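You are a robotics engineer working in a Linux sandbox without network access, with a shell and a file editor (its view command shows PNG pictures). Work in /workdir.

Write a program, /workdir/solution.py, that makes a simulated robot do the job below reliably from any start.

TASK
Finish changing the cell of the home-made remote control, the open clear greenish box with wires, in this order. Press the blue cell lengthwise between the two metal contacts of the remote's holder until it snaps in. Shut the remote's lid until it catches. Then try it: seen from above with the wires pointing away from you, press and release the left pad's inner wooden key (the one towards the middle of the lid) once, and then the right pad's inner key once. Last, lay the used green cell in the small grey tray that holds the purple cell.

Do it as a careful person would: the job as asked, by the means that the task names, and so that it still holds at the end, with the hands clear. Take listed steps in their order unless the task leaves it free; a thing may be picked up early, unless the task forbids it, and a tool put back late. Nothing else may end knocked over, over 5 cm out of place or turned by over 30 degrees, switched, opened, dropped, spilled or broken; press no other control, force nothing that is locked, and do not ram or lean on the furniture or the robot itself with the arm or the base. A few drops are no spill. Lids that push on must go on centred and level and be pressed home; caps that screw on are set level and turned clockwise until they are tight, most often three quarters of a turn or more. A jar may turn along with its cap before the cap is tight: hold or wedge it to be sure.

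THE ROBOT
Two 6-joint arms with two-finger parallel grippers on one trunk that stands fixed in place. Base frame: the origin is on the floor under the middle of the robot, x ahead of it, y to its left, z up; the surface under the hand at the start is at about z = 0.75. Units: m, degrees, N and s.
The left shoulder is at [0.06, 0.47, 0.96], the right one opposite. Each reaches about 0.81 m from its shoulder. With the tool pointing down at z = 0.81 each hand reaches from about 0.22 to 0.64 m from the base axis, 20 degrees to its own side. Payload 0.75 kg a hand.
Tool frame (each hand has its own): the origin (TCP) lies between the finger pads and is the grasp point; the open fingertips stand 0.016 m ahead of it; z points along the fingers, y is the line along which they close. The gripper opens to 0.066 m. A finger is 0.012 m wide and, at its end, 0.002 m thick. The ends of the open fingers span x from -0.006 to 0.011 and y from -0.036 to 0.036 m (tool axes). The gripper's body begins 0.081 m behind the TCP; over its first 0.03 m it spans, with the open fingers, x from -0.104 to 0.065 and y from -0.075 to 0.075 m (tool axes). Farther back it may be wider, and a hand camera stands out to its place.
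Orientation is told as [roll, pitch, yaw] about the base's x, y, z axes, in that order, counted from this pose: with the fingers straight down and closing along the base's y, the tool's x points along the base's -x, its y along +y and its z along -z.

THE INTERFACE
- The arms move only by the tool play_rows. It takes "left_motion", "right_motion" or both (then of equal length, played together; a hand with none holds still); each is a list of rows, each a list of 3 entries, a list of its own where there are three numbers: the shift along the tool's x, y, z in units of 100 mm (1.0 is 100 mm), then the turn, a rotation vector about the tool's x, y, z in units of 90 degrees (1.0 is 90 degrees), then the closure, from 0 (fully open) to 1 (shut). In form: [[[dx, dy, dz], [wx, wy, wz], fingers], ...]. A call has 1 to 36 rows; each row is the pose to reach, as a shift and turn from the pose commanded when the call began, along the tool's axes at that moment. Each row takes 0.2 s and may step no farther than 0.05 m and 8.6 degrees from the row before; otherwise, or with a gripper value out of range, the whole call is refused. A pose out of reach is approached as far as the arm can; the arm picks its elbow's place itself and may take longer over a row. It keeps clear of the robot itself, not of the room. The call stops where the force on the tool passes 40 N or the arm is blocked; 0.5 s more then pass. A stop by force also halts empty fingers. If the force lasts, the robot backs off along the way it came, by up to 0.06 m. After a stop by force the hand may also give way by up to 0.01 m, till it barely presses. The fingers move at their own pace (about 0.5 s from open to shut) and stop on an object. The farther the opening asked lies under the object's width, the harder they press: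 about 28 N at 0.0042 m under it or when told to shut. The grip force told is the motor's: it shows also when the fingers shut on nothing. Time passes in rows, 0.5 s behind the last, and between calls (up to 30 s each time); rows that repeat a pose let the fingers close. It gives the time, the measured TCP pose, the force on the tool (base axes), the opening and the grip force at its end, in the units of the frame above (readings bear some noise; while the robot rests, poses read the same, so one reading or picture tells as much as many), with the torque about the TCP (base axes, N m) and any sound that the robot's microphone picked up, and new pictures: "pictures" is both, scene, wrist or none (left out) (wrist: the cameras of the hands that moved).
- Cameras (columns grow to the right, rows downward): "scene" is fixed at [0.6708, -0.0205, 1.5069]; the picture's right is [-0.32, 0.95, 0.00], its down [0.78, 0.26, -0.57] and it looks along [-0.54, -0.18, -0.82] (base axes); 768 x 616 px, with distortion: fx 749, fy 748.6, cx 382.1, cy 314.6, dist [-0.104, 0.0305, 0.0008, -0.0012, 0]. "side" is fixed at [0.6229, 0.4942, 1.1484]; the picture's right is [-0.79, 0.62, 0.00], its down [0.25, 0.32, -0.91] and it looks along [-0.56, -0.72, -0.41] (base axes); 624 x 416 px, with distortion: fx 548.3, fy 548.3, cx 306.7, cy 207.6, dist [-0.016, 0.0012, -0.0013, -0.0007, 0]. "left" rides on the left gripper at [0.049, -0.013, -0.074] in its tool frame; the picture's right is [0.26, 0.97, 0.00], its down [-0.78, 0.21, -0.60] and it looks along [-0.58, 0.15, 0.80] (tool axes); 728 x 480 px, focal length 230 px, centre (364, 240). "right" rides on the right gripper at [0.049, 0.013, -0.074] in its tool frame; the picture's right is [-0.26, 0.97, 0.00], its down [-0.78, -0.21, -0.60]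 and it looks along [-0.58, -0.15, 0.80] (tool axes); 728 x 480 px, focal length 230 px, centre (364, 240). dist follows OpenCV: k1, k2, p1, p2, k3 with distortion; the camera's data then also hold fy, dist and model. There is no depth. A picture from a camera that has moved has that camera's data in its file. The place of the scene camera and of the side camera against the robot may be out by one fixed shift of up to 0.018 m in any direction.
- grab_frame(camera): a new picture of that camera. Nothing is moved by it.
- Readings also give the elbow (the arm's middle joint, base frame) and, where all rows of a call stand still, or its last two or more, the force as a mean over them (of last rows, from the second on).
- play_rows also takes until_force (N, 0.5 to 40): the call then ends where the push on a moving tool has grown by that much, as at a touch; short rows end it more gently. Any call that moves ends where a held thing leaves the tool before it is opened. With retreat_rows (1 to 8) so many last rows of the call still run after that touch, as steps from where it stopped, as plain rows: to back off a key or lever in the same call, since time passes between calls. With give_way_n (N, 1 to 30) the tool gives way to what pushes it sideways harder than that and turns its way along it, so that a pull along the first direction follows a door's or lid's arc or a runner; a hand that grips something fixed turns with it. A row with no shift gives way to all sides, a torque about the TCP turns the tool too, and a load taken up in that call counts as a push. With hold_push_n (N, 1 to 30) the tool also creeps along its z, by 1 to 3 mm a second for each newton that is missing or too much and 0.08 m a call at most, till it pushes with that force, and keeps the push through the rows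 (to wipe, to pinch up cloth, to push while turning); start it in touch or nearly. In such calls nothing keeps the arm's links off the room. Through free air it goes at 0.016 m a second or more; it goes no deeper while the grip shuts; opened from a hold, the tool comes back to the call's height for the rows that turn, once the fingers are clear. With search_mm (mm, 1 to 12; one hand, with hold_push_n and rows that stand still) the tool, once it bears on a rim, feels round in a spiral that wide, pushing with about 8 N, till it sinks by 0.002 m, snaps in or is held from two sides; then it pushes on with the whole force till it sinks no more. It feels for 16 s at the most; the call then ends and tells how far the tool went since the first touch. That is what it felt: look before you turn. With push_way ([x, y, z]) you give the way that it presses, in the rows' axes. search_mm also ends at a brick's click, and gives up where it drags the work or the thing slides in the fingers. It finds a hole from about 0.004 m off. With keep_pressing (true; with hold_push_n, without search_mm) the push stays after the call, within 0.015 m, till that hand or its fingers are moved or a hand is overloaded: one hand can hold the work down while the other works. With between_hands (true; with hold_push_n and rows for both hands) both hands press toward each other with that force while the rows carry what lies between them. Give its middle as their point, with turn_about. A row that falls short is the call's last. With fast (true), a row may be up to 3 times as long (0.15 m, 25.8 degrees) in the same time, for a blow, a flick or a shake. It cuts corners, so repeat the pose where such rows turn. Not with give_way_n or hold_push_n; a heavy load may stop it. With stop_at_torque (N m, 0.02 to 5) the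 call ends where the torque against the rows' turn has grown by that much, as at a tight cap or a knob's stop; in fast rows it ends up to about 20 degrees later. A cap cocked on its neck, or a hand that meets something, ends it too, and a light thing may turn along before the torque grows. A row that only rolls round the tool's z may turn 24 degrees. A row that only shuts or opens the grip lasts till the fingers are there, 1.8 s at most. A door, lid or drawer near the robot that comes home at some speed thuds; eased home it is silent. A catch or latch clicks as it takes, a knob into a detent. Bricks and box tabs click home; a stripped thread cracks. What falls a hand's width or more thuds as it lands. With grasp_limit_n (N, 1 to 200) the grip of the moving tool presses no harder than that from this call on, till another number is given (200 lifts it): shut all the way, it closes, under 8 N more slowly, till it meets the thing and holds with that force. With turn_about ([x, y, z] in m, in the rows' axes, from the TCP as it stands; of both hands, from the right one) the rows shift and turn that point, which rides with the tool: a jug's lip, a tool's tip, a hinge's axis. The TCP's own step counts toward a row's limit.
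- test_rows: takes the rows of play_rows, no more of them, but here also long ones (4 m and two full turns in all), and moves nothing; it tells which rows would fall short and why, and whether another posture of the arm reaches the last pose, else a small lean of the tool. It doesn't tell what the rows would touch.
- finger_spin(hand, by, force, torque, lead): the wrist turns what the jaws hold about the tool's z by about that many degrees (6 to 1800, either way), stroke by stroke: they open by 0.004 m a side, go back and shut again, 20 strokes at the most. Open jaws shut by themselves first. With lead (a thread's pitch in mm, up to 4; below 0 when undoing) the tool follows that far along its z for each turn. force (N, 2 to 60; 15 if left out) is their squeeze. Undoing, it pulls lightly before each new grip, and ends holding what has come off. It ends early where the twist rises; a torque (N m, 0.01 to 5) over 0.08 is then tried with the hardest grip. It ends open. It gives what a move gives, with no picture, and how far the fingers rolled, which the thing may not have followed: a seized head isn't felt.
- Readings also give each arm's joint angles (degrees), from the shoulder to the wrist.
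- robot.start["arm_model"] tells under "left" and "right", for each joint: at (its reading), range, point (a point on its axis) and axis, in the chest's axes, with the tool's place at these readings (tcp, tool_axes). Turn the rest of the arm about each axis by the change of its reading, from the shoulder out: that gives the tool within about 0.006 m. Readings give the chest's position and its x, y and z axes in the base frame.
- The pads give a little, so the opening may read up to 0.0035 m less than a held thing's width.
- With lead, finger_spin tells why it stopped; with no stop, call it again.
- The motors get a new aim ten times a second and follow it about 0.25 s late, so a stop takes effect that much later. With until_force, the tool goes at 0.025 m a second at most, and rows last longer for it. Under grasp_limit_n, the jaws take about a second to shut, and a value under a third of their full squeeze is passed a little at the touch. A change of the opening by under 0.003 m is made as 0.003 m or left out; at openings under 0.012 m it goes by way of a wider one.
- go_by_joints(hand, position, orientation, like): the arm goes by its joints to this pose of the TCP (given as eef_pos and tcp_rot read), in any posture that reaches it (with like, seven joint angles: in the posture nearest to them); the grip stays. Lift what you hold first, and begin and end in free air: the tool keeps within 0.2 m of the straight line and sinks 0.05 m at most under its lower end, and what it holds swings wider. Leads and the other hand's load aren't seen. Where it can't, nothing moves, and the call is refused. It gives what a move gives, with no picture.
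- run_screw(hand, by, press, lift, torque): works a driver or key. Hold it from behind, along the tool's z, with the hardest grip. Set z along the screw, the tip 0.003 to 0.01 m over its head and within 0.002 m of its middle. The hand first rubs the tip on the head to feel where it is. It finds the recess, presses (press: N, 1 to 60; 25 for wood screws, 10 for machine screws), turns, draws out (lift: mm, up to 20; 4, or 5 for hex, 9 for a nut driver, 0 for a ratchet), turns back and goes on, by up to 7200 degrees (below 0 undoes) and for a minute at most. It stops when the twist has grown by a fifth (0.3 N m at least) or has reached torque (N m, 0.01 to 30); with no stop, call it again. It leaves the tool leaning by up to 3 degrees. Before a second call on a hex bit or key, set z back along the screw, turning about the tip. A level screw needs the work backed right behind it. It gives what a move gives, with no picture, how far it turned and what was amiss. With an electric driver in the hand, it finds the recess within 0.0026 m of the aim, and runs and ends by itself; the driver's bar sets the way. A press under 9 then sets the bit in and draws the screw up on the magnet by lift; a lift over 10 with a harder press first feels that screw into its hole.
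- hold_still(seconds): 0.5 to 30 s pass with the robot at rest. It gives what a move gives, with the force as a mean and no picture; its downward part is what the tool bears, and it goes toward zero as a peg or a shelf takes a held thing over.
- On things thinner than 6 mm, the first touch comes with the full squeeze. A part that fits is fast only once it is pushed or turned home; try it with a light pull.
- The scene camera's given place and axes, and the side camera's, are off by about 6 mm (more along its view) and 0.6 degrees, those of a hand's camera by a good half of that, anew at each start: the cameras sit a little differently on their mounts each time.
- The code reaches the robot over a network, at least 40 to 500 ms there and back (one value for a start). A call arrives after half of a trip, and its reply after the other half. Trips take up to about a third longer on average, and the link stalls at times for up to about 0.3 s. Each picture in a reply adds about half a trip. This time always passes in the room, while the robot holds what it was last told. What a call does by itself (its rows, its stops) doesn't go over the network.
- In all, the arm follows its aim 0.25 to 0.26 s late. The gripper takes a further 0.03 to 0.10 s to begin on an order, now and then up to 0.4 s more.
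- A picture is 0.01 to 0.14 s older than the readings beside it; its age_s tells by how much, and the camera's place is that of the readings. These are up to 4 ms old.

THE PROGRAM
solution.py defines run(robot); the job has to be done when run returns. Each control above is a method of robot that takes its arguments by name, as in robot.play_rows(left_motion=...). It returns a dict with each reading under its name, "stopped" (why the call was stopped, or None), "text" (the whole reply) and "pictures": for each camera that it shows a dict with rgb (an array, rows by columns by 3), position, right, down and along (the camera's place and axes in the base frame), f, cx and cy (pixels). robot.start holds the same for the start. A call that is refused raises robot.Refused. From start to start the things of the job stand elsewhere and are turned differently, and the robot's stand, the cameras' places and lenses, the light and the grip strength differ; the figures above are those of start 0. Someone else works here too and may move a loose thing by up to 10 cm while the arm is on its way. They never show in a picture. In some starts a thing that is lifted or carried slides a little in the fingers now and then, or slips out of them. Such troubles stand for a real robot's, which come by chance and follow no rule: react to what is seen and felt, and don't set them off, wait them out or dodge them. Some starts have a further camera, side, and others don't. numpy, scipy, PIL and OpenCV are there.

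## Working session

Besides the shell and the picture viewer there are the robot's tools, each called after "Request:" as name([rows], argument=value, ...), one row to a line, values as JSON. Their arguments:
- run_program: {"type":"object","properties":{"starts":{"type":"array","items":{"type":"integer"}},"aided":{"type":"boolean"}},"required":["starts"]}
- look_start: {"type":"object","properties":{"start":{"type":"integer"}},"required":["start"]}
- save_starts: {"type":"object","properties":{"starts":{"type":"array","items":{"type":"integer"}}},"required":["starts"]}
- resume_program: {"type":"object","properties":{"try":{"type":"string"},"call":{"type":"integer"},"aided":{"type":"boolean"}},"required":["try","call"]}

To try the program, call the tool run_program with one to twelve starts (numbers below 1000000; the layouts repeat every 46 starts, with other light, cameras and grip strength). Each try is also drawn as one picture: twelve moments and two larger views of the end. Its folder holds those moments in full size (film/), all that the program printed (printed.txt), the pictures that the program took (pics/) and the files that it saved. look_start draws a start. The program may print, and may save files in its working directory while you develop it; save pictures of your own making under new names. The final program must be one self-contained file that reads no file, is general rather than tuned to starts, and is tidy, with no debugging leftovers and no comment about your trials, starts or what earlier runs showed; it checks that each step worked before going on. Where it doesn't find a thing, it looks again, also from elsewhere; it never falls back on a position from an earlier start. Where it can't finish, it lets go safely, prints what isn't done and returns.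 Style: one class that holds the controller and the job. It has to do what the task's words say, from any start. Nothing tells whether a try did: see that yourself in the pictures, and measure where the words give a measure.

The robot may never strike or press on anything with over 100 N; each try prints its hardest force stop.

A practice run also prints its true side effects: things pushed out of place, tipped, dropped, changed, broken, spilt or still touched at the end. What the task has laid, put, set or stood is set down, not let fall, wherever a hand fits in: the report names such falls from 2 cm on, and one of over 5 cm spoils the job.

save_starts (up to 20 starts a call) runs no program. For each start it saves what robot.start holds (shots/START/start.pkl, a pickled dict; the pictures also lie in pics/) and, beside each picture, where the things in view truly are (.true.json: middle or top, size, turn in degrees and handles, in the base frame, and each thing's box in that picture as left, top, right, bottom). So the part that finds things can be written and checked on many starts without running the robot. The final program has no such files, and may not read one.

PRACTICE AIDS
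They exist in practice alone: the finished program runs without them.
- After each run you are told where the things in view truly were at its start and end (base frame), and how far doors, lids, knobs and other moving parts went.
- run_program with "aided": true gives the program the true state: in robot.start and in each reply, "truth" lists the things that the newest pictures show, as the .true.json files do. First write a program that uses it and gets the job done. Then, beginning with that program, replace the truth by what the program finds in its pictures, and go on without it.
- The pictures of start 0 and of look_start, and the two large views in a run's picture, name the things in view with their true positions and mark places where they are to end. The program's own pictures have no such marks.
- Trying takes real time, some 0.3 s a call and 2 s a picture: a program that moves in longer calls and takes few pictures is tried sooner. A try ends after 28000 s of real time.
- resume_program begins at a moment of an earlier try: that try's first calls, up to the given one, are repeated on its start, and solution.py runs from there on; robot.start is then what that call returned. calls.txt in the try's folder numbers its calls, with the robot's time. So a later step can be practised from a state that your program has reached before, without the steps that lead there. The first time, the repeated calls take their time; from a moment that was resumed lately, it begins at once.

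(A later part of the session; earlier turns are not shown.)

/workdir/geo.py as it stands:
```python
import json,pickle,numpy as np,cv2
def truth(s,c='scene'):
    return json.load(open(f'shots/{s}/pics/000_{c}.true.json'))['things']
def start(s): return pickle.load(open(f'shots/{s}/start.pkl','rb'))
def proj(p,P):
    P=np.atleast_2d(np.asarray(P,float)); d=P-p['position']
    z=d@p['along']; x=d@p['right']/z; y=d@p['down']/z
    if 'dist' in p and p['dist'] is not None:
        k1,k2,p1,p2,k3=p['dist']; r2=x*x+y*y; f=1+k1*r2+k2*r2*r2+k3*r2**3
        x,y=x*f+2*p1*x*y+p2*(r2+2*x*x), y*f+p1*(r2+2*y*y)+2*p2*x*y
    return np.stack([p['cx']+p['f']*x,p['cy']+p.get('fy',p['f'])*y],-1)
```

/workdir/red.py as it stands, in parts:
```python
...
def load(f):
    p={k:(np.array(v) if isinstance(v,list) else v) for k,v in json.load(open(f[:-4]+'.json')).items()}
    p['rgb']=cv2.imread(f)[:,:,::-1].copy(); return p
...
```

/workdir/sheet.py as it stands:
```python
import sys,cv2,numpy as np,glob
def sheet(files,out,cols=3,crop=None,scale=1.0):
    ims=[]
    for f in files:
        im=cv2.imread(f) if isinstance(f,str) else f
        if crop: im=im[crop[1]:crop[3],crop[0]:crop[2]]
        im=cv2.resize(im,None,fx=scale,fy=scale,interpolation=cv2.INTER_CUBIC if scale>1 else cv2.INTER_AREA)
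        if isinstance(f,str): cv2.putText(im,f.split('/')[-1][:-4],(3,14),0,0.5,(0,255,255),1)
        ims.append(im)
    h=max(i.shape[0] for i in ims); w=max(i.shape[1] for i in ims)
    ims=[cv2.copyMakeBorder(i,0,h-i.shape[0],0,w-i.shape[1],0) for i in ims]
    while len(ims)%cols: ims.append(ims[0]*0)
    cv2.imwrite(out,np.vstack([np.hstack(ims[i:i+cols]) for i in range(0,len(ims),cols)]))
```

View /workdir/start0/pics/000_scene.png

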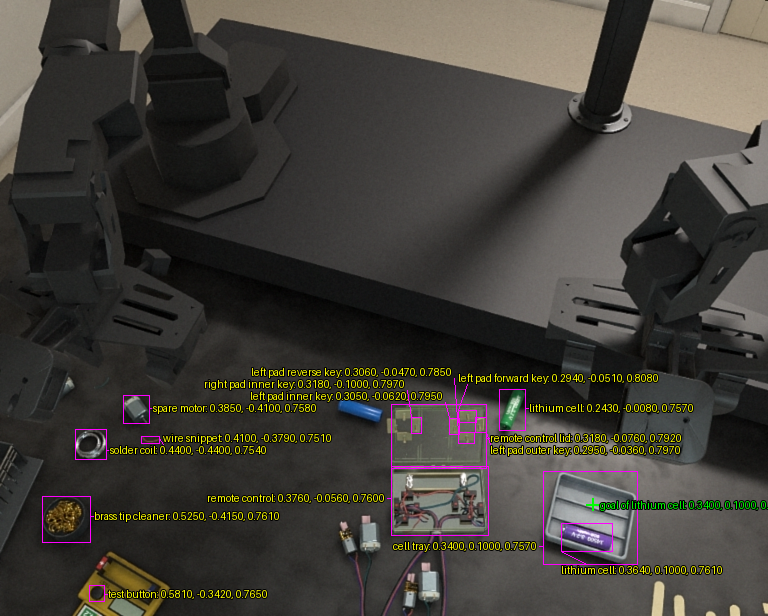

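```bash
cd /workdir; python -c "
import geo,json
for t in geo.truth(0):
    if any(k in t['name'] for k in ('cell','remote','inner')): print(t)
"; cat summ.py; python summ.py
```

```text
{'name': 'remote control', 'centre': [0.376, -0.056, 0.76], 'size': [0.099, 0.074, 0.019], 'yaw': -71.0, 'tilt': 0, 'foot_top_z': [0.75, 0.769], 'box': [391, 466, 488, 535]}
{'name': 'remote control lid', 'centre': [0.318, -0.076, 0.792], 'handles': [[0.302, -0.085, 0.823]], 'moves': 'turns', 'axis': [0.33, -0.94, 0.0], 'pivot': [0.34, -0.068, 0.764], 'now': 120.2, 'shut_open': [0.0, 125.0], 'box': [391, 404, 486, 468]}
{'name': 'left pad inner key', 'centre': [0.305, -0.062, 0.795], 'moves': 'slides', 'axis': [0.81, 0.29, 0.5], 'now': -0.0, 'shut_open': [0.0, 0.002], 'box': [449, 418, 459, 434]}
{'name': 'right pad inner key', 'centre': [0.318, -0.1, 0.797], 'moves': 'slides', 'axis': [0.81, 0.29, 0.5], 'now': -0.0, 'shut_open': [0.0, 0.002], 'box': [411, 417, 421, 433]}
{'name': 'lithium cell', 'centre': [0.243, -0.008, 0.757], 'size': [0.05, 0.014, 0.014], 'yaw': -6.0, 'tilt': 0, 'foot_top_z': [0.75, 0.764], 'box': [499, 389, 525, 430]}
{'name': 'cell tray', 'top': [0.34, 0.1, 0.753], 'size': [0.076, 0.066], 'yaw': -90.0}
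{'name': 'lithium cell', 'centre': [0.364, 0.1, 0.761], 'size': [0.05, 0.014, 0.014], 'yaw': -89.0, 'tilt': 11, 'foot_top_z': [0.753, 0.769], 'box': [561, 523, 612, 551]}
{'name': 'cell tray', 'centre': [0.34, 0.1, 0.757], 'size': [0.085, 0.075, 0.014], 'yaw': -90.0, 'tilt': 0, 'foot_top_z': [0.75, 0.764], 'box': [543, 471, 637, 564]}
import json,pickle,sys,numpy as np
for s in range(40):
    d=json.load(open(f'shots/{s}/pics/000_scene.true.json'))['things']
    st=pickle.load(open(f'shots/{s}/start.pkl','rb'))
    o=f'{s:2d} '
    for t in d:
        n=t['name']
        if n=='remote control': o+=f"RC {t['centre']} {t['yaw']} {t['size']} "
    for t in d:
        n=t['name']
        if n=='remote control lid': o+=f"lid {t['now']} ax{t['axis']} "
    for t in d:
        n=t['name']
        if 'cell' in n and 'centre' in t: o+=f"\n      {n} {t['centre']} {t['yaw']} {t['size']} {t['tilt']}"
    print(o, list(st['pictures']))
    print('      L',st['left_eef_pos'],st['left_tcp_rot'],'R',st['right_eef_pos'],st['right_tcp_rot'], st['pictures']['scene']['position'])
 0 RC [0.376, -0.056, 0.76] -71.0 [0.099, 0.074, 0.019] lid 120.2 ax[0.33, -0.94, 0.0] 
      lithium cell [0.243, -0.008, 0.757] -6.0 [0.05, 0.014, 0.014] 0
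      lithium cell [0.364, 0.1, 0.761] -89.0 [0.05, 0.014, 0.014] 11
      cell tray [0.34, 0.1, 0.757] -90.0 [0.085, 0.075, 0.014] 0 ['scene', 'right', 'left', 'side']
      L [0.3465, 0.0729, 1.0126] [0.7, 0.5, -0.1] R [0.4388, -0.3169, 0.9843] [0.0, 0.6, 0.1] [ 0.6708 -0.0205  1.5069]
 1 RC [0.603, 0.1, 0.76] -55.0 [0.099, 0.074, 0.019] lid 120.2 ax[0.57, -0.82, 0.0] 
      lithium cell [0.371, 0.071, 0.757] 175.0 [0.05, 0.014, 0.014] 0
      lithium cell [0.464, 0.15, 0.761] -89.0 [0.05, 0.014, 0.014] 11
      cell tray [0.44, 0.15, 0.757] -90.0 [0.085, 0.075, 0.014] 0
      lithium cell [0.4, -0.12, 0.757] -90.0 [0.05, 0.014, 0.014] 0 ['scene', 'right', 'left', 'side']
      L [0.4051, 0.278, 1.0498] [0.3, 0.5, 0.0] R [0.2764, -0.0878, 1.0593] [-0.6, 0.5, 0.1] [ 0.8613 -0.1561  1.4167]
 2 RC [0.515, 0.109, 0.76] 143.0 [0.099, 0.074, 0.019] lid 120.2 ax[-0.8, 0.6, 0.0] 
      lithium cell [0.3, 0.096, 0.757] -161.0 [0.05, 0.014, 0.014] 0
      lithium cell [0.35, -0.12, 0.757] -90.0 [0.05, 0.014, 0.014] 0
      lithium cell [0.414, 0.15, 0.761] -89.0 [0.05, 0.014, 0.014] 11
      cell tray [0.39, 0.15, 0.757] -90.0 [0.085, 0.075, 0.014] 0 ['scene', 'right', 'left', 'side']
      L [0.3593, 0.2139, 1.0379] [0.4, 0.6, -0.1] R [0.2819, -0.068, 1.034] [-0.7, 0.3, 0.0] [ 0.7747 -0.3952  1.2875]
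 3 RC [0.568, 0.149, 0.762] 6.0 [0.099, 0.074, 0.019] lid 122.0 ax[0.99, 0.11, 0.0] 
      lithium cell [0.308, 0.162, 0.757] -49.0 [0.05, 0.014, 0.014] 0
      lithium cell [0.35, -0.07, 0.757] -90.0 [0.05, 0.014, 0.014] 0
      lithium cell [0.414, 0.2, 0.761] -89.0 [0.05, 0.014, 0.014] 11
      cell tray [0.39, 0.2, 0.757] -90.0 [0.085, 0.075, 0.014] 0 ['scene', 'right', 'left', 'side']
      L [0.3558, 0.2202, 1.0271] [0.5, 0.5, -0.1] R [0.3511, -0.0426, 0.9601] [-0.5, 0.4, 0.1] [0.2384 0.6396 1.3168]
 4 RC [0.34, -0.123, 0.76] 101.0 [0.099, 0.074, 0.019] lid 120.2 ax[-0.2, 0.98, 0.0] 
      lithium cell [0.247, 0.02, 0.757] -177.0 [0.05, 0.014, 0.014] 0
      lithium cell [0.3, -0.22, 0.757] -90.0 [0.05, 0.014, 0.014] 0
      lithium cell [0.364, 0.05, 0.761] -89.0 [0.05, 0.014, 0.014] 11
      cell tray [0.34, 0.05, 0.757] -90.0 [0.085, 0.075, 0.014] 0 ['scene', 'right', 'left', 'side']
      L [0.2851, 0.0541, 1.042] [0.6, 0.3, -0.1] R [0.3427, -0.2401, 1.0347] [-0.3, 0.3, -0.1] [-0.0891 -0.424   1.3751]
 5 RC [0.401, -0.044, 0.76] -139.0 [0.099, 0.074, 0.019] lid 120.2 ax[-0.75, -0.66, 0.0] 
      lithium cell [0.291, 0.015, 0.757] 98.0 [0.05, 0.014, 0.014] 0
      lithium cell [0.414, 0.1, 0.761] -89.0 [0.05, 0.014, 0.014] 11
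      cell tray [0.39, 0.1, 0.757] -90.0 [0.085, 0.075, 0.014] 0 ['scene', 'right', 'left', 'side']
      L [0.3837, 0.1652, 0.9732] [0.4, 0.6, -0.1] R [0.3676, -0.1997, 1.0291] [-0.3, 0.4, 0.2] [0.6624 0.2075 1.4239]
 6 RC [0.567, 0.044, 0.76] -4.0 [0.099, 0.074, 0.019] lid 120.2 ax[1.0, -0.07, 0.0] 
      lithium cell [0.299, 0.008, 0.757] -3.0 [0.05, 0.014, 0.014] 0
      lithium cell [0.35, -0.17, 0.757] -90.0 [0.05, 0.014, 0.014] 0
      lithium cell [0.414, 0.1, 0.761] -89.0 [0.05, 0.014, 0.014] 11
      cell tray [0.39, 0.1, 0.757] -90.0 [0.085, 0.075, 0.014] 0 ['scene', 'right', 'left', 'side']
      L [0.3948, 0.2175, 1.0301] [0.4, 0.6, 0.0] R [0.3283, -0.1313, 0.9931] [-0.4, 0.5, 0.1] [ 0.753  -0.4134  1.3253]
 7 RC [0.512, 0.024, 0.76] 102.0 [0.099, 0.074, 0.019] lid 120.2 ax[-0.21, 0.98, 0.0] 
      lithium cell [0.324, 0.022, 0.757] 74.0 [0.05, 0.014, 0.014] 0
      lithium cell [0.414, 0.05, 0.761] -89.0 [0.05, 0.014, 0.014] 11
      cell tray [0.39, 0.05, 0.757] -90.0 [0.085, 0.075, 0.014] 0 ['scene', 'right', 'left', 'side']
      L [0.3807, 0.1733, 0.9936] [0.4, 0.4, 0.0] R [0.3175, -0.1561, 1.0449] [-0.3, 0.4, 0.2] [ 0.4183 -0.5261  1.4802]
 8 RC [0.373, -0.103, 0.76] -18.0 [0.099, 0.074, 0.019] lid 120.2 ax[0.95, -0.31, 0.0] 
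      lithium cell [0.28, -0.049, 0.757] -52.0 [0.05, 0.014, 0.014] 0
      lithium cell [0.364, 0.05, 0.761] -89.0 [0.05, 0.014, 0.014] 11
      cell tray [0.34, 0.05, 0.757] -90.0 [0.085, 0.075, 0.014] 0
      lithium cell [0.3, -0.22, 0.757] -90.0 [0.05, 0.014, 0.014] 0 ['scene', 'right', 'left', 'side']
      L [0.3506, 0.0499, 1.0162] [0.7, 0.5, 0.0] R [0.3743, -0.3594, 0.9758] [-0.3, 0.4, 0.1] [ 0.6943 -0.2851  1.4863]
 9 RC [0.496, 0.001, 0.76] 97.0 [0.099, 0.074, 0.019] lid 120.3 ax[-0.12, 0.99, 0.0] 
      lithium cell [0.27, -0.059, 0.757] 41.0 [0.05, 0.014, 0.014] 0
      lithium cell [0.364, 0.05, 0.761] -89.0 [0.05, 0.014, 0.014] 11 ['scene', 'right', 'left', 'side']
      L [0.3998, 0.1206, 0.9614] [0.5, 0.6, 0.0] R [0.3193, -0.1527, 1.0509] [-0.5, 0.3, 0.1] [ 0.7029 -0.3326  1.4646]
10 RC [0.385, -0.117, 0.76] -177.0 [0.099, 0.074, 0.019] lid 120.2 ax[-1.0, -0.05, 0.0] 
      lithium cell [0.244, 0.044, 0.757] -24.0 [0.05, 0.014, 0.014] 0
      lithium cell [0.364, 0.1, 0.761] -89.0 [0.05, 0.014, 0.014] 11
      cell tray [0.34, 0.1, 0.757] -90.0 [0.085, 0.075, 0.014] 0 ['scene', 'right', 'left', 'side']
      L [0.3467, 0.0729, 1.0275] [0.6, 0.4, 0.0] R [0.3372, -0.248, 1.0423] [-0.3, 0.3, -0.1] [-0.0555 -0.3011  1.4808]
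11 RC [0.398, 0.001, 0.76] -163.0 [0.099, 0.074, 0.019] lid 120.2 ax[-0.96, -0.3, 0.0] 
      lithium cell [0.305, 0.048, 0.757] 98.0 [0.05, 0.014, 0.014] 0
      lithium cell [0.414, 0.15, 0.761] -89.0 [0.05, 0.014, 0.014] 11
      cell tray [0.39, 0.15, 0.757] -90.0 [0.085, 0.075, 0.014] 0 ['scene', 'right', 'left', 'side']
      L [0.4084, 0.2478, 1.0049] [0.4, 0.4, 0.0] R [0.3336, -0.1184, 1.0483] [-0.5, 0.4, 0.0] [0.7165 0.1467 1.4281]
12 RC [0.391, -0.203, 0.76] -87.0 [0.099, 0.074, 0.019] lid 120.2 ax[0.05, -1.0, 0.0] 
      lithium cell [0.273, -0.023, 0.757] 107.0 [0.05, 0.014, 0.014] 0
      lithium cell [0.364, 0.05, 0.761] -89.0 [0.05, 0.014, 0.014] 11
      cell tray [0.34, 0.05, 0.757] -90.0 [0.085, 0.075, 0.014] 0
      lithium cell [0.3, -0.22, 0.757] -90.0 [0.05, 0.014, 0.014] 0 ['scene', 'right', 'left', 'side']
      L [0.354, 0.012, 0.9699] [0.7, 0.4, -0.1] R [0.3233, -0.3233, 0.9577] [-0.2, 0.5, 0.1] [ 0.7184 -0.3649  1.3958]
13 RC [0.389, -0.119, 0.76] -3.0 [0.099, 0.074, 0.019] lid 120.2 ax[1.0, -0.05, 0.0] 
      lithium cell [0.248, 0.044, 0.757] 22.0 [0.05, 0.014, 0.014] 0
      lithium cell [0.364, 0.1, 0.761] -89.0 [0.05, 0.014, 0.014] 11
      cell tray [0.34, 0.1, 0.757] -90.0 [0.085, 0.075, 0.014] 0 ['scene', 'right', 'left', 'side']
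      L [0.3512, 0.0417, 0.9598] [0.7, 0.4, -0.1] R [0.3356, -0.2493, 1.0292] [-0.4, 0.4, 0.1] [ 0.7594 -0.2379  1.3872]
14 RC [0.422, -0.072, 0.76] 149.0 [0.099, 0.074, 0.019] lid 120.3 ax[-0.86, 0.51, 0.0] 
      lithium cell [0.268, -0.047, 0.757] 114.0 [0.05, 0.014, 0.014] 0
      lithium cell [0.364, 0.05, 0.761] -89.0 [0.05, 0.014, 0.014] 11
      cell tray [0.34, 0.05, 0.757] -90.0 [0.085, 0.075, 0.014] 0 ['scene', 'right', 'left', 'side']
      L [0.3465, 0.0716, 0.9967] [0.6, 0.4, 0.0] R [0.3629, -0.2071, 1.0417] [-0.4, 0.6, 0.1] [-0.0924 -0.521   1.2597]
15 RC [0.501, 0.025, 0.76] 6.0 [0.099, 0.074, 0.019] lid 120.2 ax[0.99, 0.11, 0.0] 
      lithium cell [0.349, 0.096, 0.757] 30.0 [0.05, 0.014, 0.014] 0
      lithium cell [0.4, -0.12, 0.757] -90.0 [0.05, 0.014, 0.014] 0
      cell tray [0.44, 0.15, 0.757] -90.0 [0.085, 0.075, 0.014] 0
      lithium cell [0.464, 0.15, 0.761] -89.0 [0.05, 0.014, 0.014] 11 ['scene', 'right', 'left', 'side']
      L [0.3791, 0.1774, 0.9783] [0.6, 0.5, 0.0] R [0.4164, -0.1911, 0.9623] [-0.4, 0.6, 0.0] [-0.0471  0.3917  1.2711]
16 RC [0.555, 0.03, 0.76] -169.0 [0.099, 0.074, 0.019] lid 120.2 ax[-0.98, -0.19, 0.0] 
      lithium cell [0.314, -0.003, 0.757] -3.0 [0.05, 0.014, 0.014] 0
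      lithium cell [0.35, -0.17, 0.757] -90.0 [0.05, 0.014, 0.014] 0
      cell tray [0.39, 0.1, 0.757] -90.0 [0.085, 0.075, 0.014] 0
      lithium cell [0.414, 0.1, 0.761] -89.0 [0.05, 0.014, 0.014] 11 ['scene', 'right', 'left', 'side']
      L [0.3134, 0.1654, 1.0613] [0.5, 0.4, -0.1] R [0.3317, -0.123, 1.011] [-0.5, 0.5, 0.0] [ 0.6938 -0.2625  1.4831]
17 RC [0.428, 0.038, 0.76] 9.0 [0.099, 0.074, 0.019] lid 120.2 ax[0.99, 0.15, 0.0] 
      lithium cell [0.28, 0.076, 0.757] 19.0 [0.05, 0.014, 0.014] 0
      lithium cell [0.3, -0.12, 0.757] -90.0 [0.05, 0.014, 0.014] 0
      lithium cell [0.364, 0.15, 0.761] -89.0 [0.05, 0.014, 0.014] 11
      cell tray [0.34, 0.15, 0.757] -90.0 [0.085, 0.075, 0.014] 0 ['scene', 'right', 'left', 'side']
      L [0.3613, 0.2102, 1.0281] [0.4, 0.5, -0.1] R [0.3951, -0.1361, 0.9702] [-0.6, 0.6, 0.1] [-0.0799  0.4009  1.3447]
18 RC [0.436, -0.162, 0.76] -178.0 [0.099, 0.074, 0.019] lid 120.2 ax[-1.0, -0.03, 0.0] 
      lithium cell [0.293, 0.085, 0.757] 83.0 [0.05, 0.014, 0.014] 0
      lithium cell [0.35, -0.17, 0.757] -90.0 [0.05, 0.014, 0.014] 0
      lithium cell [0.414, 0.1, 0.761] -89.0 [0.05, 0.014, 0.014] 11 ['scene', 'right', 'left', 'side']
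      L [0.3507, 0.0507, 1.0162] [0.8, 0.5, 0.0] R [0.3612, -0.2099, 1.0135] [-0.4, 0.6, 0.0] [0.6733 0.3698 1.3682]
19 RC [0.425, -0.061, 0.76] 95.0 [0.099, 0.074, 0.019] lid 120.2 ax[-0.09, 1.0, 0.0] 
      lithium cell [0.331, 0.044, 0.757] -104.0 [0.05, 0.014, 0.014] 0
      lithium cell [0.414, 0.15, 0.761] -89.0 [0.05, 0.014, 0.014] 11
      cell tray [0.39, 0.15, 0.757] -90.0 [0.085, 0.075, 0.014] 0 ['scene', 'right', 'left', 'side']
      L [0.3263, 0.1372, 1.0236] [0.6, 0.4, -0.1] R [0.36, -0.214, 1.0625] [-0.4, 0.4, 0.0] [-0.1131 -0.4109  1.281 ]
20 RC [0.496, 0.079, 0.76] 180.0 [0.099, 0.074, 0.019] lid 120.2 ax[-1.0, 0.0, 0.0] 
      lithium cell [0.248, 0.058, 0.757] 126.0 [0.05, 0.014, 0.014] 0
      lithium cell [0.3, -0.12, 0.757] -90.0 [0.05, 0.014, 0.014] 0 ['scene', 'right', 'left', 'side']
      L [0.3632, 0.2069, 1.0354] [0.4, 0.6, -0.1] R [0.2814, -0.0665, 0.9346] [-0.7, 0.3, 0.1] [ 0.7397 -0.1411  1.4345]
21 RC [0.509, 0.022, 0.76] 173.0 [0.099, 0.074, 0.019] lid 120.2 ax[-0.99, 0.13, 0.0] 
      lithium cell [0.334, 0.005, 0.757] 83.0 [0.05, 0.014, 0.014] 0
      lithium cell [0.414, 0.1, 0.761] -89.0 [0.05, 0.014, 0.014] 11
      cell tray [0.39, 0.1, 0.757] -90.0 [0.085, 0.075, 0.014] 0 ['scene', 'right', 'left', 'side']
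      L [0.384, 0.1658, 0.963] [0.5, 0.5, -0.1] R [0.333, -0.1199, 1.0437] [-0.6, 0.4, 0.1] [ 0.8077 -0.2283  1.368 ]
22 RC [0.399, 0.014, 0.779] 56.0 [0.099, 0.074, 0.019] lid 122.2 ax[0.56, 0.83, 0.03] 
      lithium cell [0.303, 0.083, 0.757] -96.0 [0.05, 0.014, 0.014] 0
      lithium cell [0.414, 0.15, 0.761] -89.0 [0.05, 0.014, 0.014] 11
      cell tray [0.39, 0.15, 0.757] -90.0 [0.085, 0.075, 0.014] 0 ['scene', 'right', 'left', 'side']
      L [0.371, 0.1928, 0.9966] [0.5, 0.5, -0.1] R [0.3274, -0.1351, 1.0588] [-0.6, 0.3, 0.1] [ 0.8046 -0.0343  1.3361]
23 RC [0.521, 0.067, 0.76] -168.0 [0.099, 0.074, 0.019] lid 120.2 ax[-0.98, -0.2, 0.0] 
      lithium cell [0.256, 0.063, 0.757] 0.0 [0.05, 0.014, 0.014] 0
      lithium cell [0.3, -0.17, 0.757] -90.0 [0.05, 0.014, 0.014] 0 ['scene', 'right', 'left', 'side']
      L [0.4361, 0.3204, 1.0354] [0.3, 0.6, -0.1] R [0.3428, -0.0876, 0.9698] [-0.5, 0.5, 0.1] [0.3962 0.6954 1.2725]
24 RC [0.404, -0.068, 0.76] -155.0 [0.099, 0.074, 0.019] lid 120.2 ax[-0.9, -0.43, 0.0] 
      lithium cell [0.293, 0.006, 0.757] 28.0 [0.05, 0.014, 0.014] 0
      lithium cell [0.35, -0.17, 0.757] -90.0 [0.05, 0.014, 0.014] 0 ['scene', 'right', 'left', 'side']
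      L [0.3398, 0.1013, 1.0262] [0.6, 0.4, -0.1] R [0.3748, -0.1846, 0.9802] [-0.4, 0.4, 0.2] [0.5599 0.5041 1.2369]
25 RC [0.565, 0.044, 0.76] -57.0 [0.099, 0.074, 0.019] lid 120.2 ax[0.54, -0.84, 0.0] 
      lithium cell [0.296, 0.055, 0.757] 142.0 [0.05, 0.014, 0.014] 0
      lithium cell [0.414, 0.1, 0.761] -89.0 [0.05, 0.014, 0.014] 11
      cell tray [0.39, 0.1, 0.757] -90.0 [0.085, 0.075, 0.014] 0 ['scene', 'right', 'left', 'side']
      L [0.3713, 0.1925, 1.0083] [0.3, 0.4, -0.1] R [0.3227, -0.1458, 1.0633] [-0.6, 0.4, 0.1] [ 0.7958 -0.0788  1.4819]
26 RC [0.43, -0.091, 0.76] -75.0 [0.099, 0.074, 0.019] lid 120.2 ax[0.26, -0.97, 0.0] 
      lithium cell [0.303, 0.047, 0.757] 63.0 [0.05, 0.014, 0.014] 0
      lithium cell [0.414, 0.1, 0.761] -89.0 [0.05, 0.014, 0.014] 11
      cell tray [0.39, 0.1, 0.757] -90.0 [0.085, 0.075, 0.014] 0
      lithium cell [0.35, -0.17, 0.757] -90.0 [0.05, 0.014, 0.014] 0 ['scene', 'right', 'left', 'side']
      L [0.4099, 0.0806, 0.9554] [0.6, 0.6, 0.0] R [0.3473, -0.2323, 0.9837] [-0.5, 0.4, 0.1] [ 0.7934 -0.2078  1.3495]
27 RC [0.519, 0.062, 0.76] -80.0 [0.099, 0.074, 0.019] lid 120.2 ax[0.18, -0.98, 0.0] 
      lithium cell [0.304, 0.046, 0.757] 173.0 [0.05, 0.014, 0.014] 0
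      lithium cell [0.35, -0.17, 0.757] -90.0 [0.05, 0.014, 0.014] 0
      lithium cell [0.414, 0.1, 0.761] -89.0 [0.05, 0.014, 0.014] 11
      cell tray [0.39, 0.1, 0.757] -90.0 [0.085, 0.075, 0.014] 0 ['scene', 'right', 'left', 'side']
      L [0.3743, 0.1863, 0.9835] [0.6, 0.5, -0.1] R [0.3838, -0.166, 0.9554] [-0.5, 0.5, 0.1] [ 0.7189 -0.4461  1.2743]
28 RC [0.599, 0.108, 0.76] -125.0 [0.099, 0.074, 0.019] lid 120.2 ax[-0.57, -0.82, 0.0] 
      lithium cell [0.343, 0.08, 0.757] -52.0 [0.05, 0.014, 0.014] 0
      lithium cell [0.4, -0.12, 0.757] -90.0 [0.05, 0.014, 0.014] 0
      lithium cell [0.464, 0.15, 0.761] -89.0 [0.05, 0.014, 0.014] 11 ['scene', 'right', 'left', 'side']
      L [0.4087, 0.3079, 0.9813] [0.3, 0.5, 0.0] R [0.2827, -0.0637, 0.9355] [-0.5, 0.3, 0.0] [ 0.6448 -0.39    1.3738]
29 RC [0.57, 0.032, 0.76] -38.0 [0.099, 0.074, 0.019] lid 120.2 ax[0.79, -0.61, 0.0] 
      lithium cell [0.303, 0.083, 0.757] 120.0 [0.05, 0.014, 0.014] 0
      lithium cell [0.414, 0.1, 0.761] -89.0 [0.05, 0.014, 0.014] 11
      cell tray [0.39, 0.1, 0.757] -90.0 [0.085, 0.075, 0.014] 0 ['scene', 'right', 'left', 'side']
      L [0.3785, 0.1778, 0.968] [0.4, 0.4, -0.1] R [0.2725, -0.0986, 1.0616] [-0.5, 0.4, 0.1] [0.7509 0.5137 1.2544]
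30 RC [0.432, -0.137, 0.761] 68.0 [0.099, 0.074, 0.019] lid 121.6 ax[0.37, 0.93, 0.0] 
      lithium cell [0.306, -0.049, 0.757] 20.0 [0.05, 0.014, 0.014] 2
      lithium cell [0.414, 0.05, 0.761] -89.0 [0.05, 0.014, 0.014] 11
      cell tray [0.39, 0.05, 0.757] -90.0 [0.085, 0.075, 0.014] 0 ['scene', 'right', 'left', 'side']
      L [0.3526, 0.0308, 0.9799] [0.7, 0.5, -0.1] R [0.384, -0.3528, 0.9697] [-0.2, 0.5, 0.0] [0.5139 0.4604 1.3274]
31 RC [0.465, -0.027, 0.76] 110.0 [0.099, 0.074, 0.019] lid 121.1 ax[-0.35, 0.94, 0.0] 
      lithium cell [0.302, 0.051, 0.757] -80.0 [0.05, 0.014, 0.014] 0
      lithium cell [0.414, 0.1, 0.761] -89.0 [0.05, 0.014, 0.014] 11
      cell tray [0.39, 0.1, 0.757] -90.0 [0.085, 0.075, 0.014] 0
      lithium cell [0.35, -0.17, 0.757] -90.0 [0.05, 0.014, 0.014] 0 ['scene', 'right', 'left', 'side']
      L [0.3383, 0.1057, 1.0278] [0.7, 0.5, -0.1] R [0.332, -0.1232, 1.0566] [-0.6, 0.4, 0.1] [ 0.7536 -0.0027  1.456 ]
32 RC [0.435, -0.034, 0.76] -126.0 [0.099, 0.074, 0.019] lid 120.2 ax[-0.59, -0.81, 0.0] 
      lithium cell [0.29, 0.106, 0.757] -118.0 [0.05, 0.014, 0.014] 0
      lithium cell [0.35, -0.12, 0.757] -90.0 [0.05, 0.014, 0.014] 0
      lithium cell [0.414, 0.15, 0.761] -89.0 [0.05, 0.014, 0.014] 11
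      cell tray [0.39, 0.15, 0.757] -90.0 [0.085, 0.075, 0.014] 0 ['scene', 'right', 'left', 'side']
      L [0.3765, 0.1807, 0.9853] [0.5, 0.6, -0.1] R [0.3755, -0.1838, 0.9756] [-0.5, 0.5, 0.1] [ 0.753  -0.346   1.2951]
33 RC [0.502, 0.052, 0.76] -139.0 [0.099, 0.074, 0.019] lid 120.2 ax[-0.76, -0.65, 0.0] 
      lithium cell [0.312, 0.03, 0.757] 28.0 [0.05, 0.014, 0.014] 0
      lithium cell [0.414, 0.1, 0.761] -89.0 [0.05, 0.014, 0.014] 11
      cell tray [0.39, 0.1, 0.757] -90.0 [0.085, 0.075, 0.014] 0 ['scene', 'right', 'left', 'side']
      L [0.3675, 0.2001, 1.0158] [0.4, 0.5, -0.1] R [0.2777, -0.0839, 1.0529] [-0.5, 0.2, 0.0] [ 0.8102 -0.3124  1.3017]
34 RC [0.453, -0.006, 0.761] -19.0 [0.099, 0.074, 0.019] lid 120.8 ax[0.94, -0.33, 0.0] 
      lithium cell [0.292, 0.056, 0.757] -129.0 [0.05, 0.014, 0.014] 0
      cell tray [0.39, 0.1, 0.757] -90.0 [0.085, 0.075, 0.014] 0
      lithium cell [0.414, 0.1, 0.761] -89.0 [0.05, 0.014, 0.014] 11 ['scene', 'right', 'left', 'side']
      L [0.3354, 0.1141, 0.9816] [0.7, 0.5, -0.1] R [0.3086, -0.174, 1.057] [-0.5, 0.3, 0.1] [0.5492 0.4491 1.3432]
35 RC [0.487, -0.105, 0.76] 161.0 [0.099, 0.074, 0.019] lid 120.3 ax[-0.94, 0.33, 0.0] 
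      lithium cell [0.36, 0.0, 0.757] -55.0 [0.05, 0.014, 0.014] 0
      lithium cell [0.399, -0.22, 0.757] -90.0 [0.05, 0.014, 0.014] 11 ['scene', 'right', 'left', 'side']
      L [0.277, 0.0867, 1.0591] [0.6, 0.3, -0.1] R [0.3591, -0.2139, 1.0456] [-0.3, 0.4, 0.1] [ 0.8507 -0.2528  1.347 ]
36 RC [0.421, -0.132, 0.76] -101.0 [0.099, 0.074, 0.019] lid 120.2 ax[-0.2, -0.98, 0.0] 
      lithium cell [0.305, -0.007, 0.757] 118.0 [0.05, 0.014, 0.014] 0
      lithium cell [0.414, 0.1, 0.761] -89.0 [0.05, 0.014, 0.014] 11
      cell tray [0.39, 0.1, 0.757] -90.0 [0.085, 0.075, 0.014] 0 ['scene', 'right', 'left', 'side']
      L [0.3457, 0.0754, 0.9749] [0.7, 0.3, -0.1] R [0.4314, -0.2735, 0.9724] [-0.3, 0.6, 0.1] [-0.0201  0.4126  1.3288]
37 RC [0.412, 0.004, 0.76] -36.0 [0.099, 0.074, 0.019] lid 120.2 ax[0.81, -0.58, 0.0] 
      lithium cell [0.303, 0.071, 0.757] -138.0 [0.05, 0.014, 0.014] 0
      lithium cell [0.414, 0.15, 0.761] -89.0 [0.05, 0.014, 0.014] 11
      cell tray [0.39, 0.15, 0.757] -90.0 [0.085, 0.075, 0.014] 0
      lithium cell [0.35, -0.12, 0.757] -90.0 [0.05, 0.014, 0.014] 0 ['scene', 'right', 'left', 'side']
      L [0.3745, 0.1863, 1.0217] [0.5, 0.6, 0.0] R [0.3703, -0.195, 1.0383] [-0.5, 0.5, 0.0] [-0.0514 -0.3889  1.3574]
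38 RC [0.477, -0.172, 0.76] -85.0 [0.099, 0.074, 0.019] lid 120.2 ax[0.08, -1.0, 0.0] 
      lithium cell [0.382, 0.019, 0.757] 24.0 [0.05, 0.014, 0.014] 0 ['scene', 'right', 'left', 'side']
      L [0.2877, 0.0404, 1.0639] [0.7, 0.3, -0.1] R [0.4333, -0.332, 1.0487] [0.0, 0.6, 0.1] [0.8516 0.6591 1.4946]
39 RC [0.473, -0.072, 0.76] 134.0 [0.099, 0.074, 0.019] lid 120.2 ax[-0.69, 0.72, 0.0] 
      lithium cell [0.35, -0.014, 0.757] -96.0 [0.05, 0.014, 0.014] 0
      lithium cell [0.4, -0.22, 0.757] -90.0 [0.05, 0.014, 0.014] 0
      lithium cell [0.464, 0.05, 0.761] -89.0 [0.05, 0.014, 0.014] 11
      cell tray [0.44, 0.05, 0.757] -90.0 [0.085, 0.075, 0.014] 0 ['scene', 'right', 'left', 'side']
      L [0.4016, 0.1173, 0.9596] [0.6, 0.5, -0.1] R [0.3607, -0.2106, 0.9632] [-0.4, 0.4, 0.2] [ 0.8367 -0.8004  1.4081]
```

```bash
cd /workdir; ls runs; ls runs/003_start0/pics | grep png | tr '\n' ' '; python - <<'E'
import pickle,numpy as np,cv2
from sheet import sheet
L=pickle.load(open('runs/005_start17/log.pkl','rb'))
f=[e for e in L if e['tag']=='rc']
g=[e for e in L if e['tag']=='finger']
sheet([f[0]['shot']['rgb'][...,::-1].copy(),f[6]['shot']['rgb'][...,::-1].copy(),f[12]['shot']['rgb'][...,::-1].copy(),g[2]['shot']['rgb'][...,::-1].copy()],'v/a.png',2)
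E
```

```text
003_start0
004_start0
005_start12
005_start17
005_start19
000_left.png 000_right.png 000_scene.png 000_side.png 003_right.png 008_right.png 012_right.png 015_right.png 019_right.png 022_right.png 026_right.png 029_right.png 032_right.png 036_right.png 039_right.png 043_right.png 046_right.png 050_right.png 053_right.png 057_right.png 060_right.png 063_right.png 067_right.png 070_right.png 071_scene.png 
```

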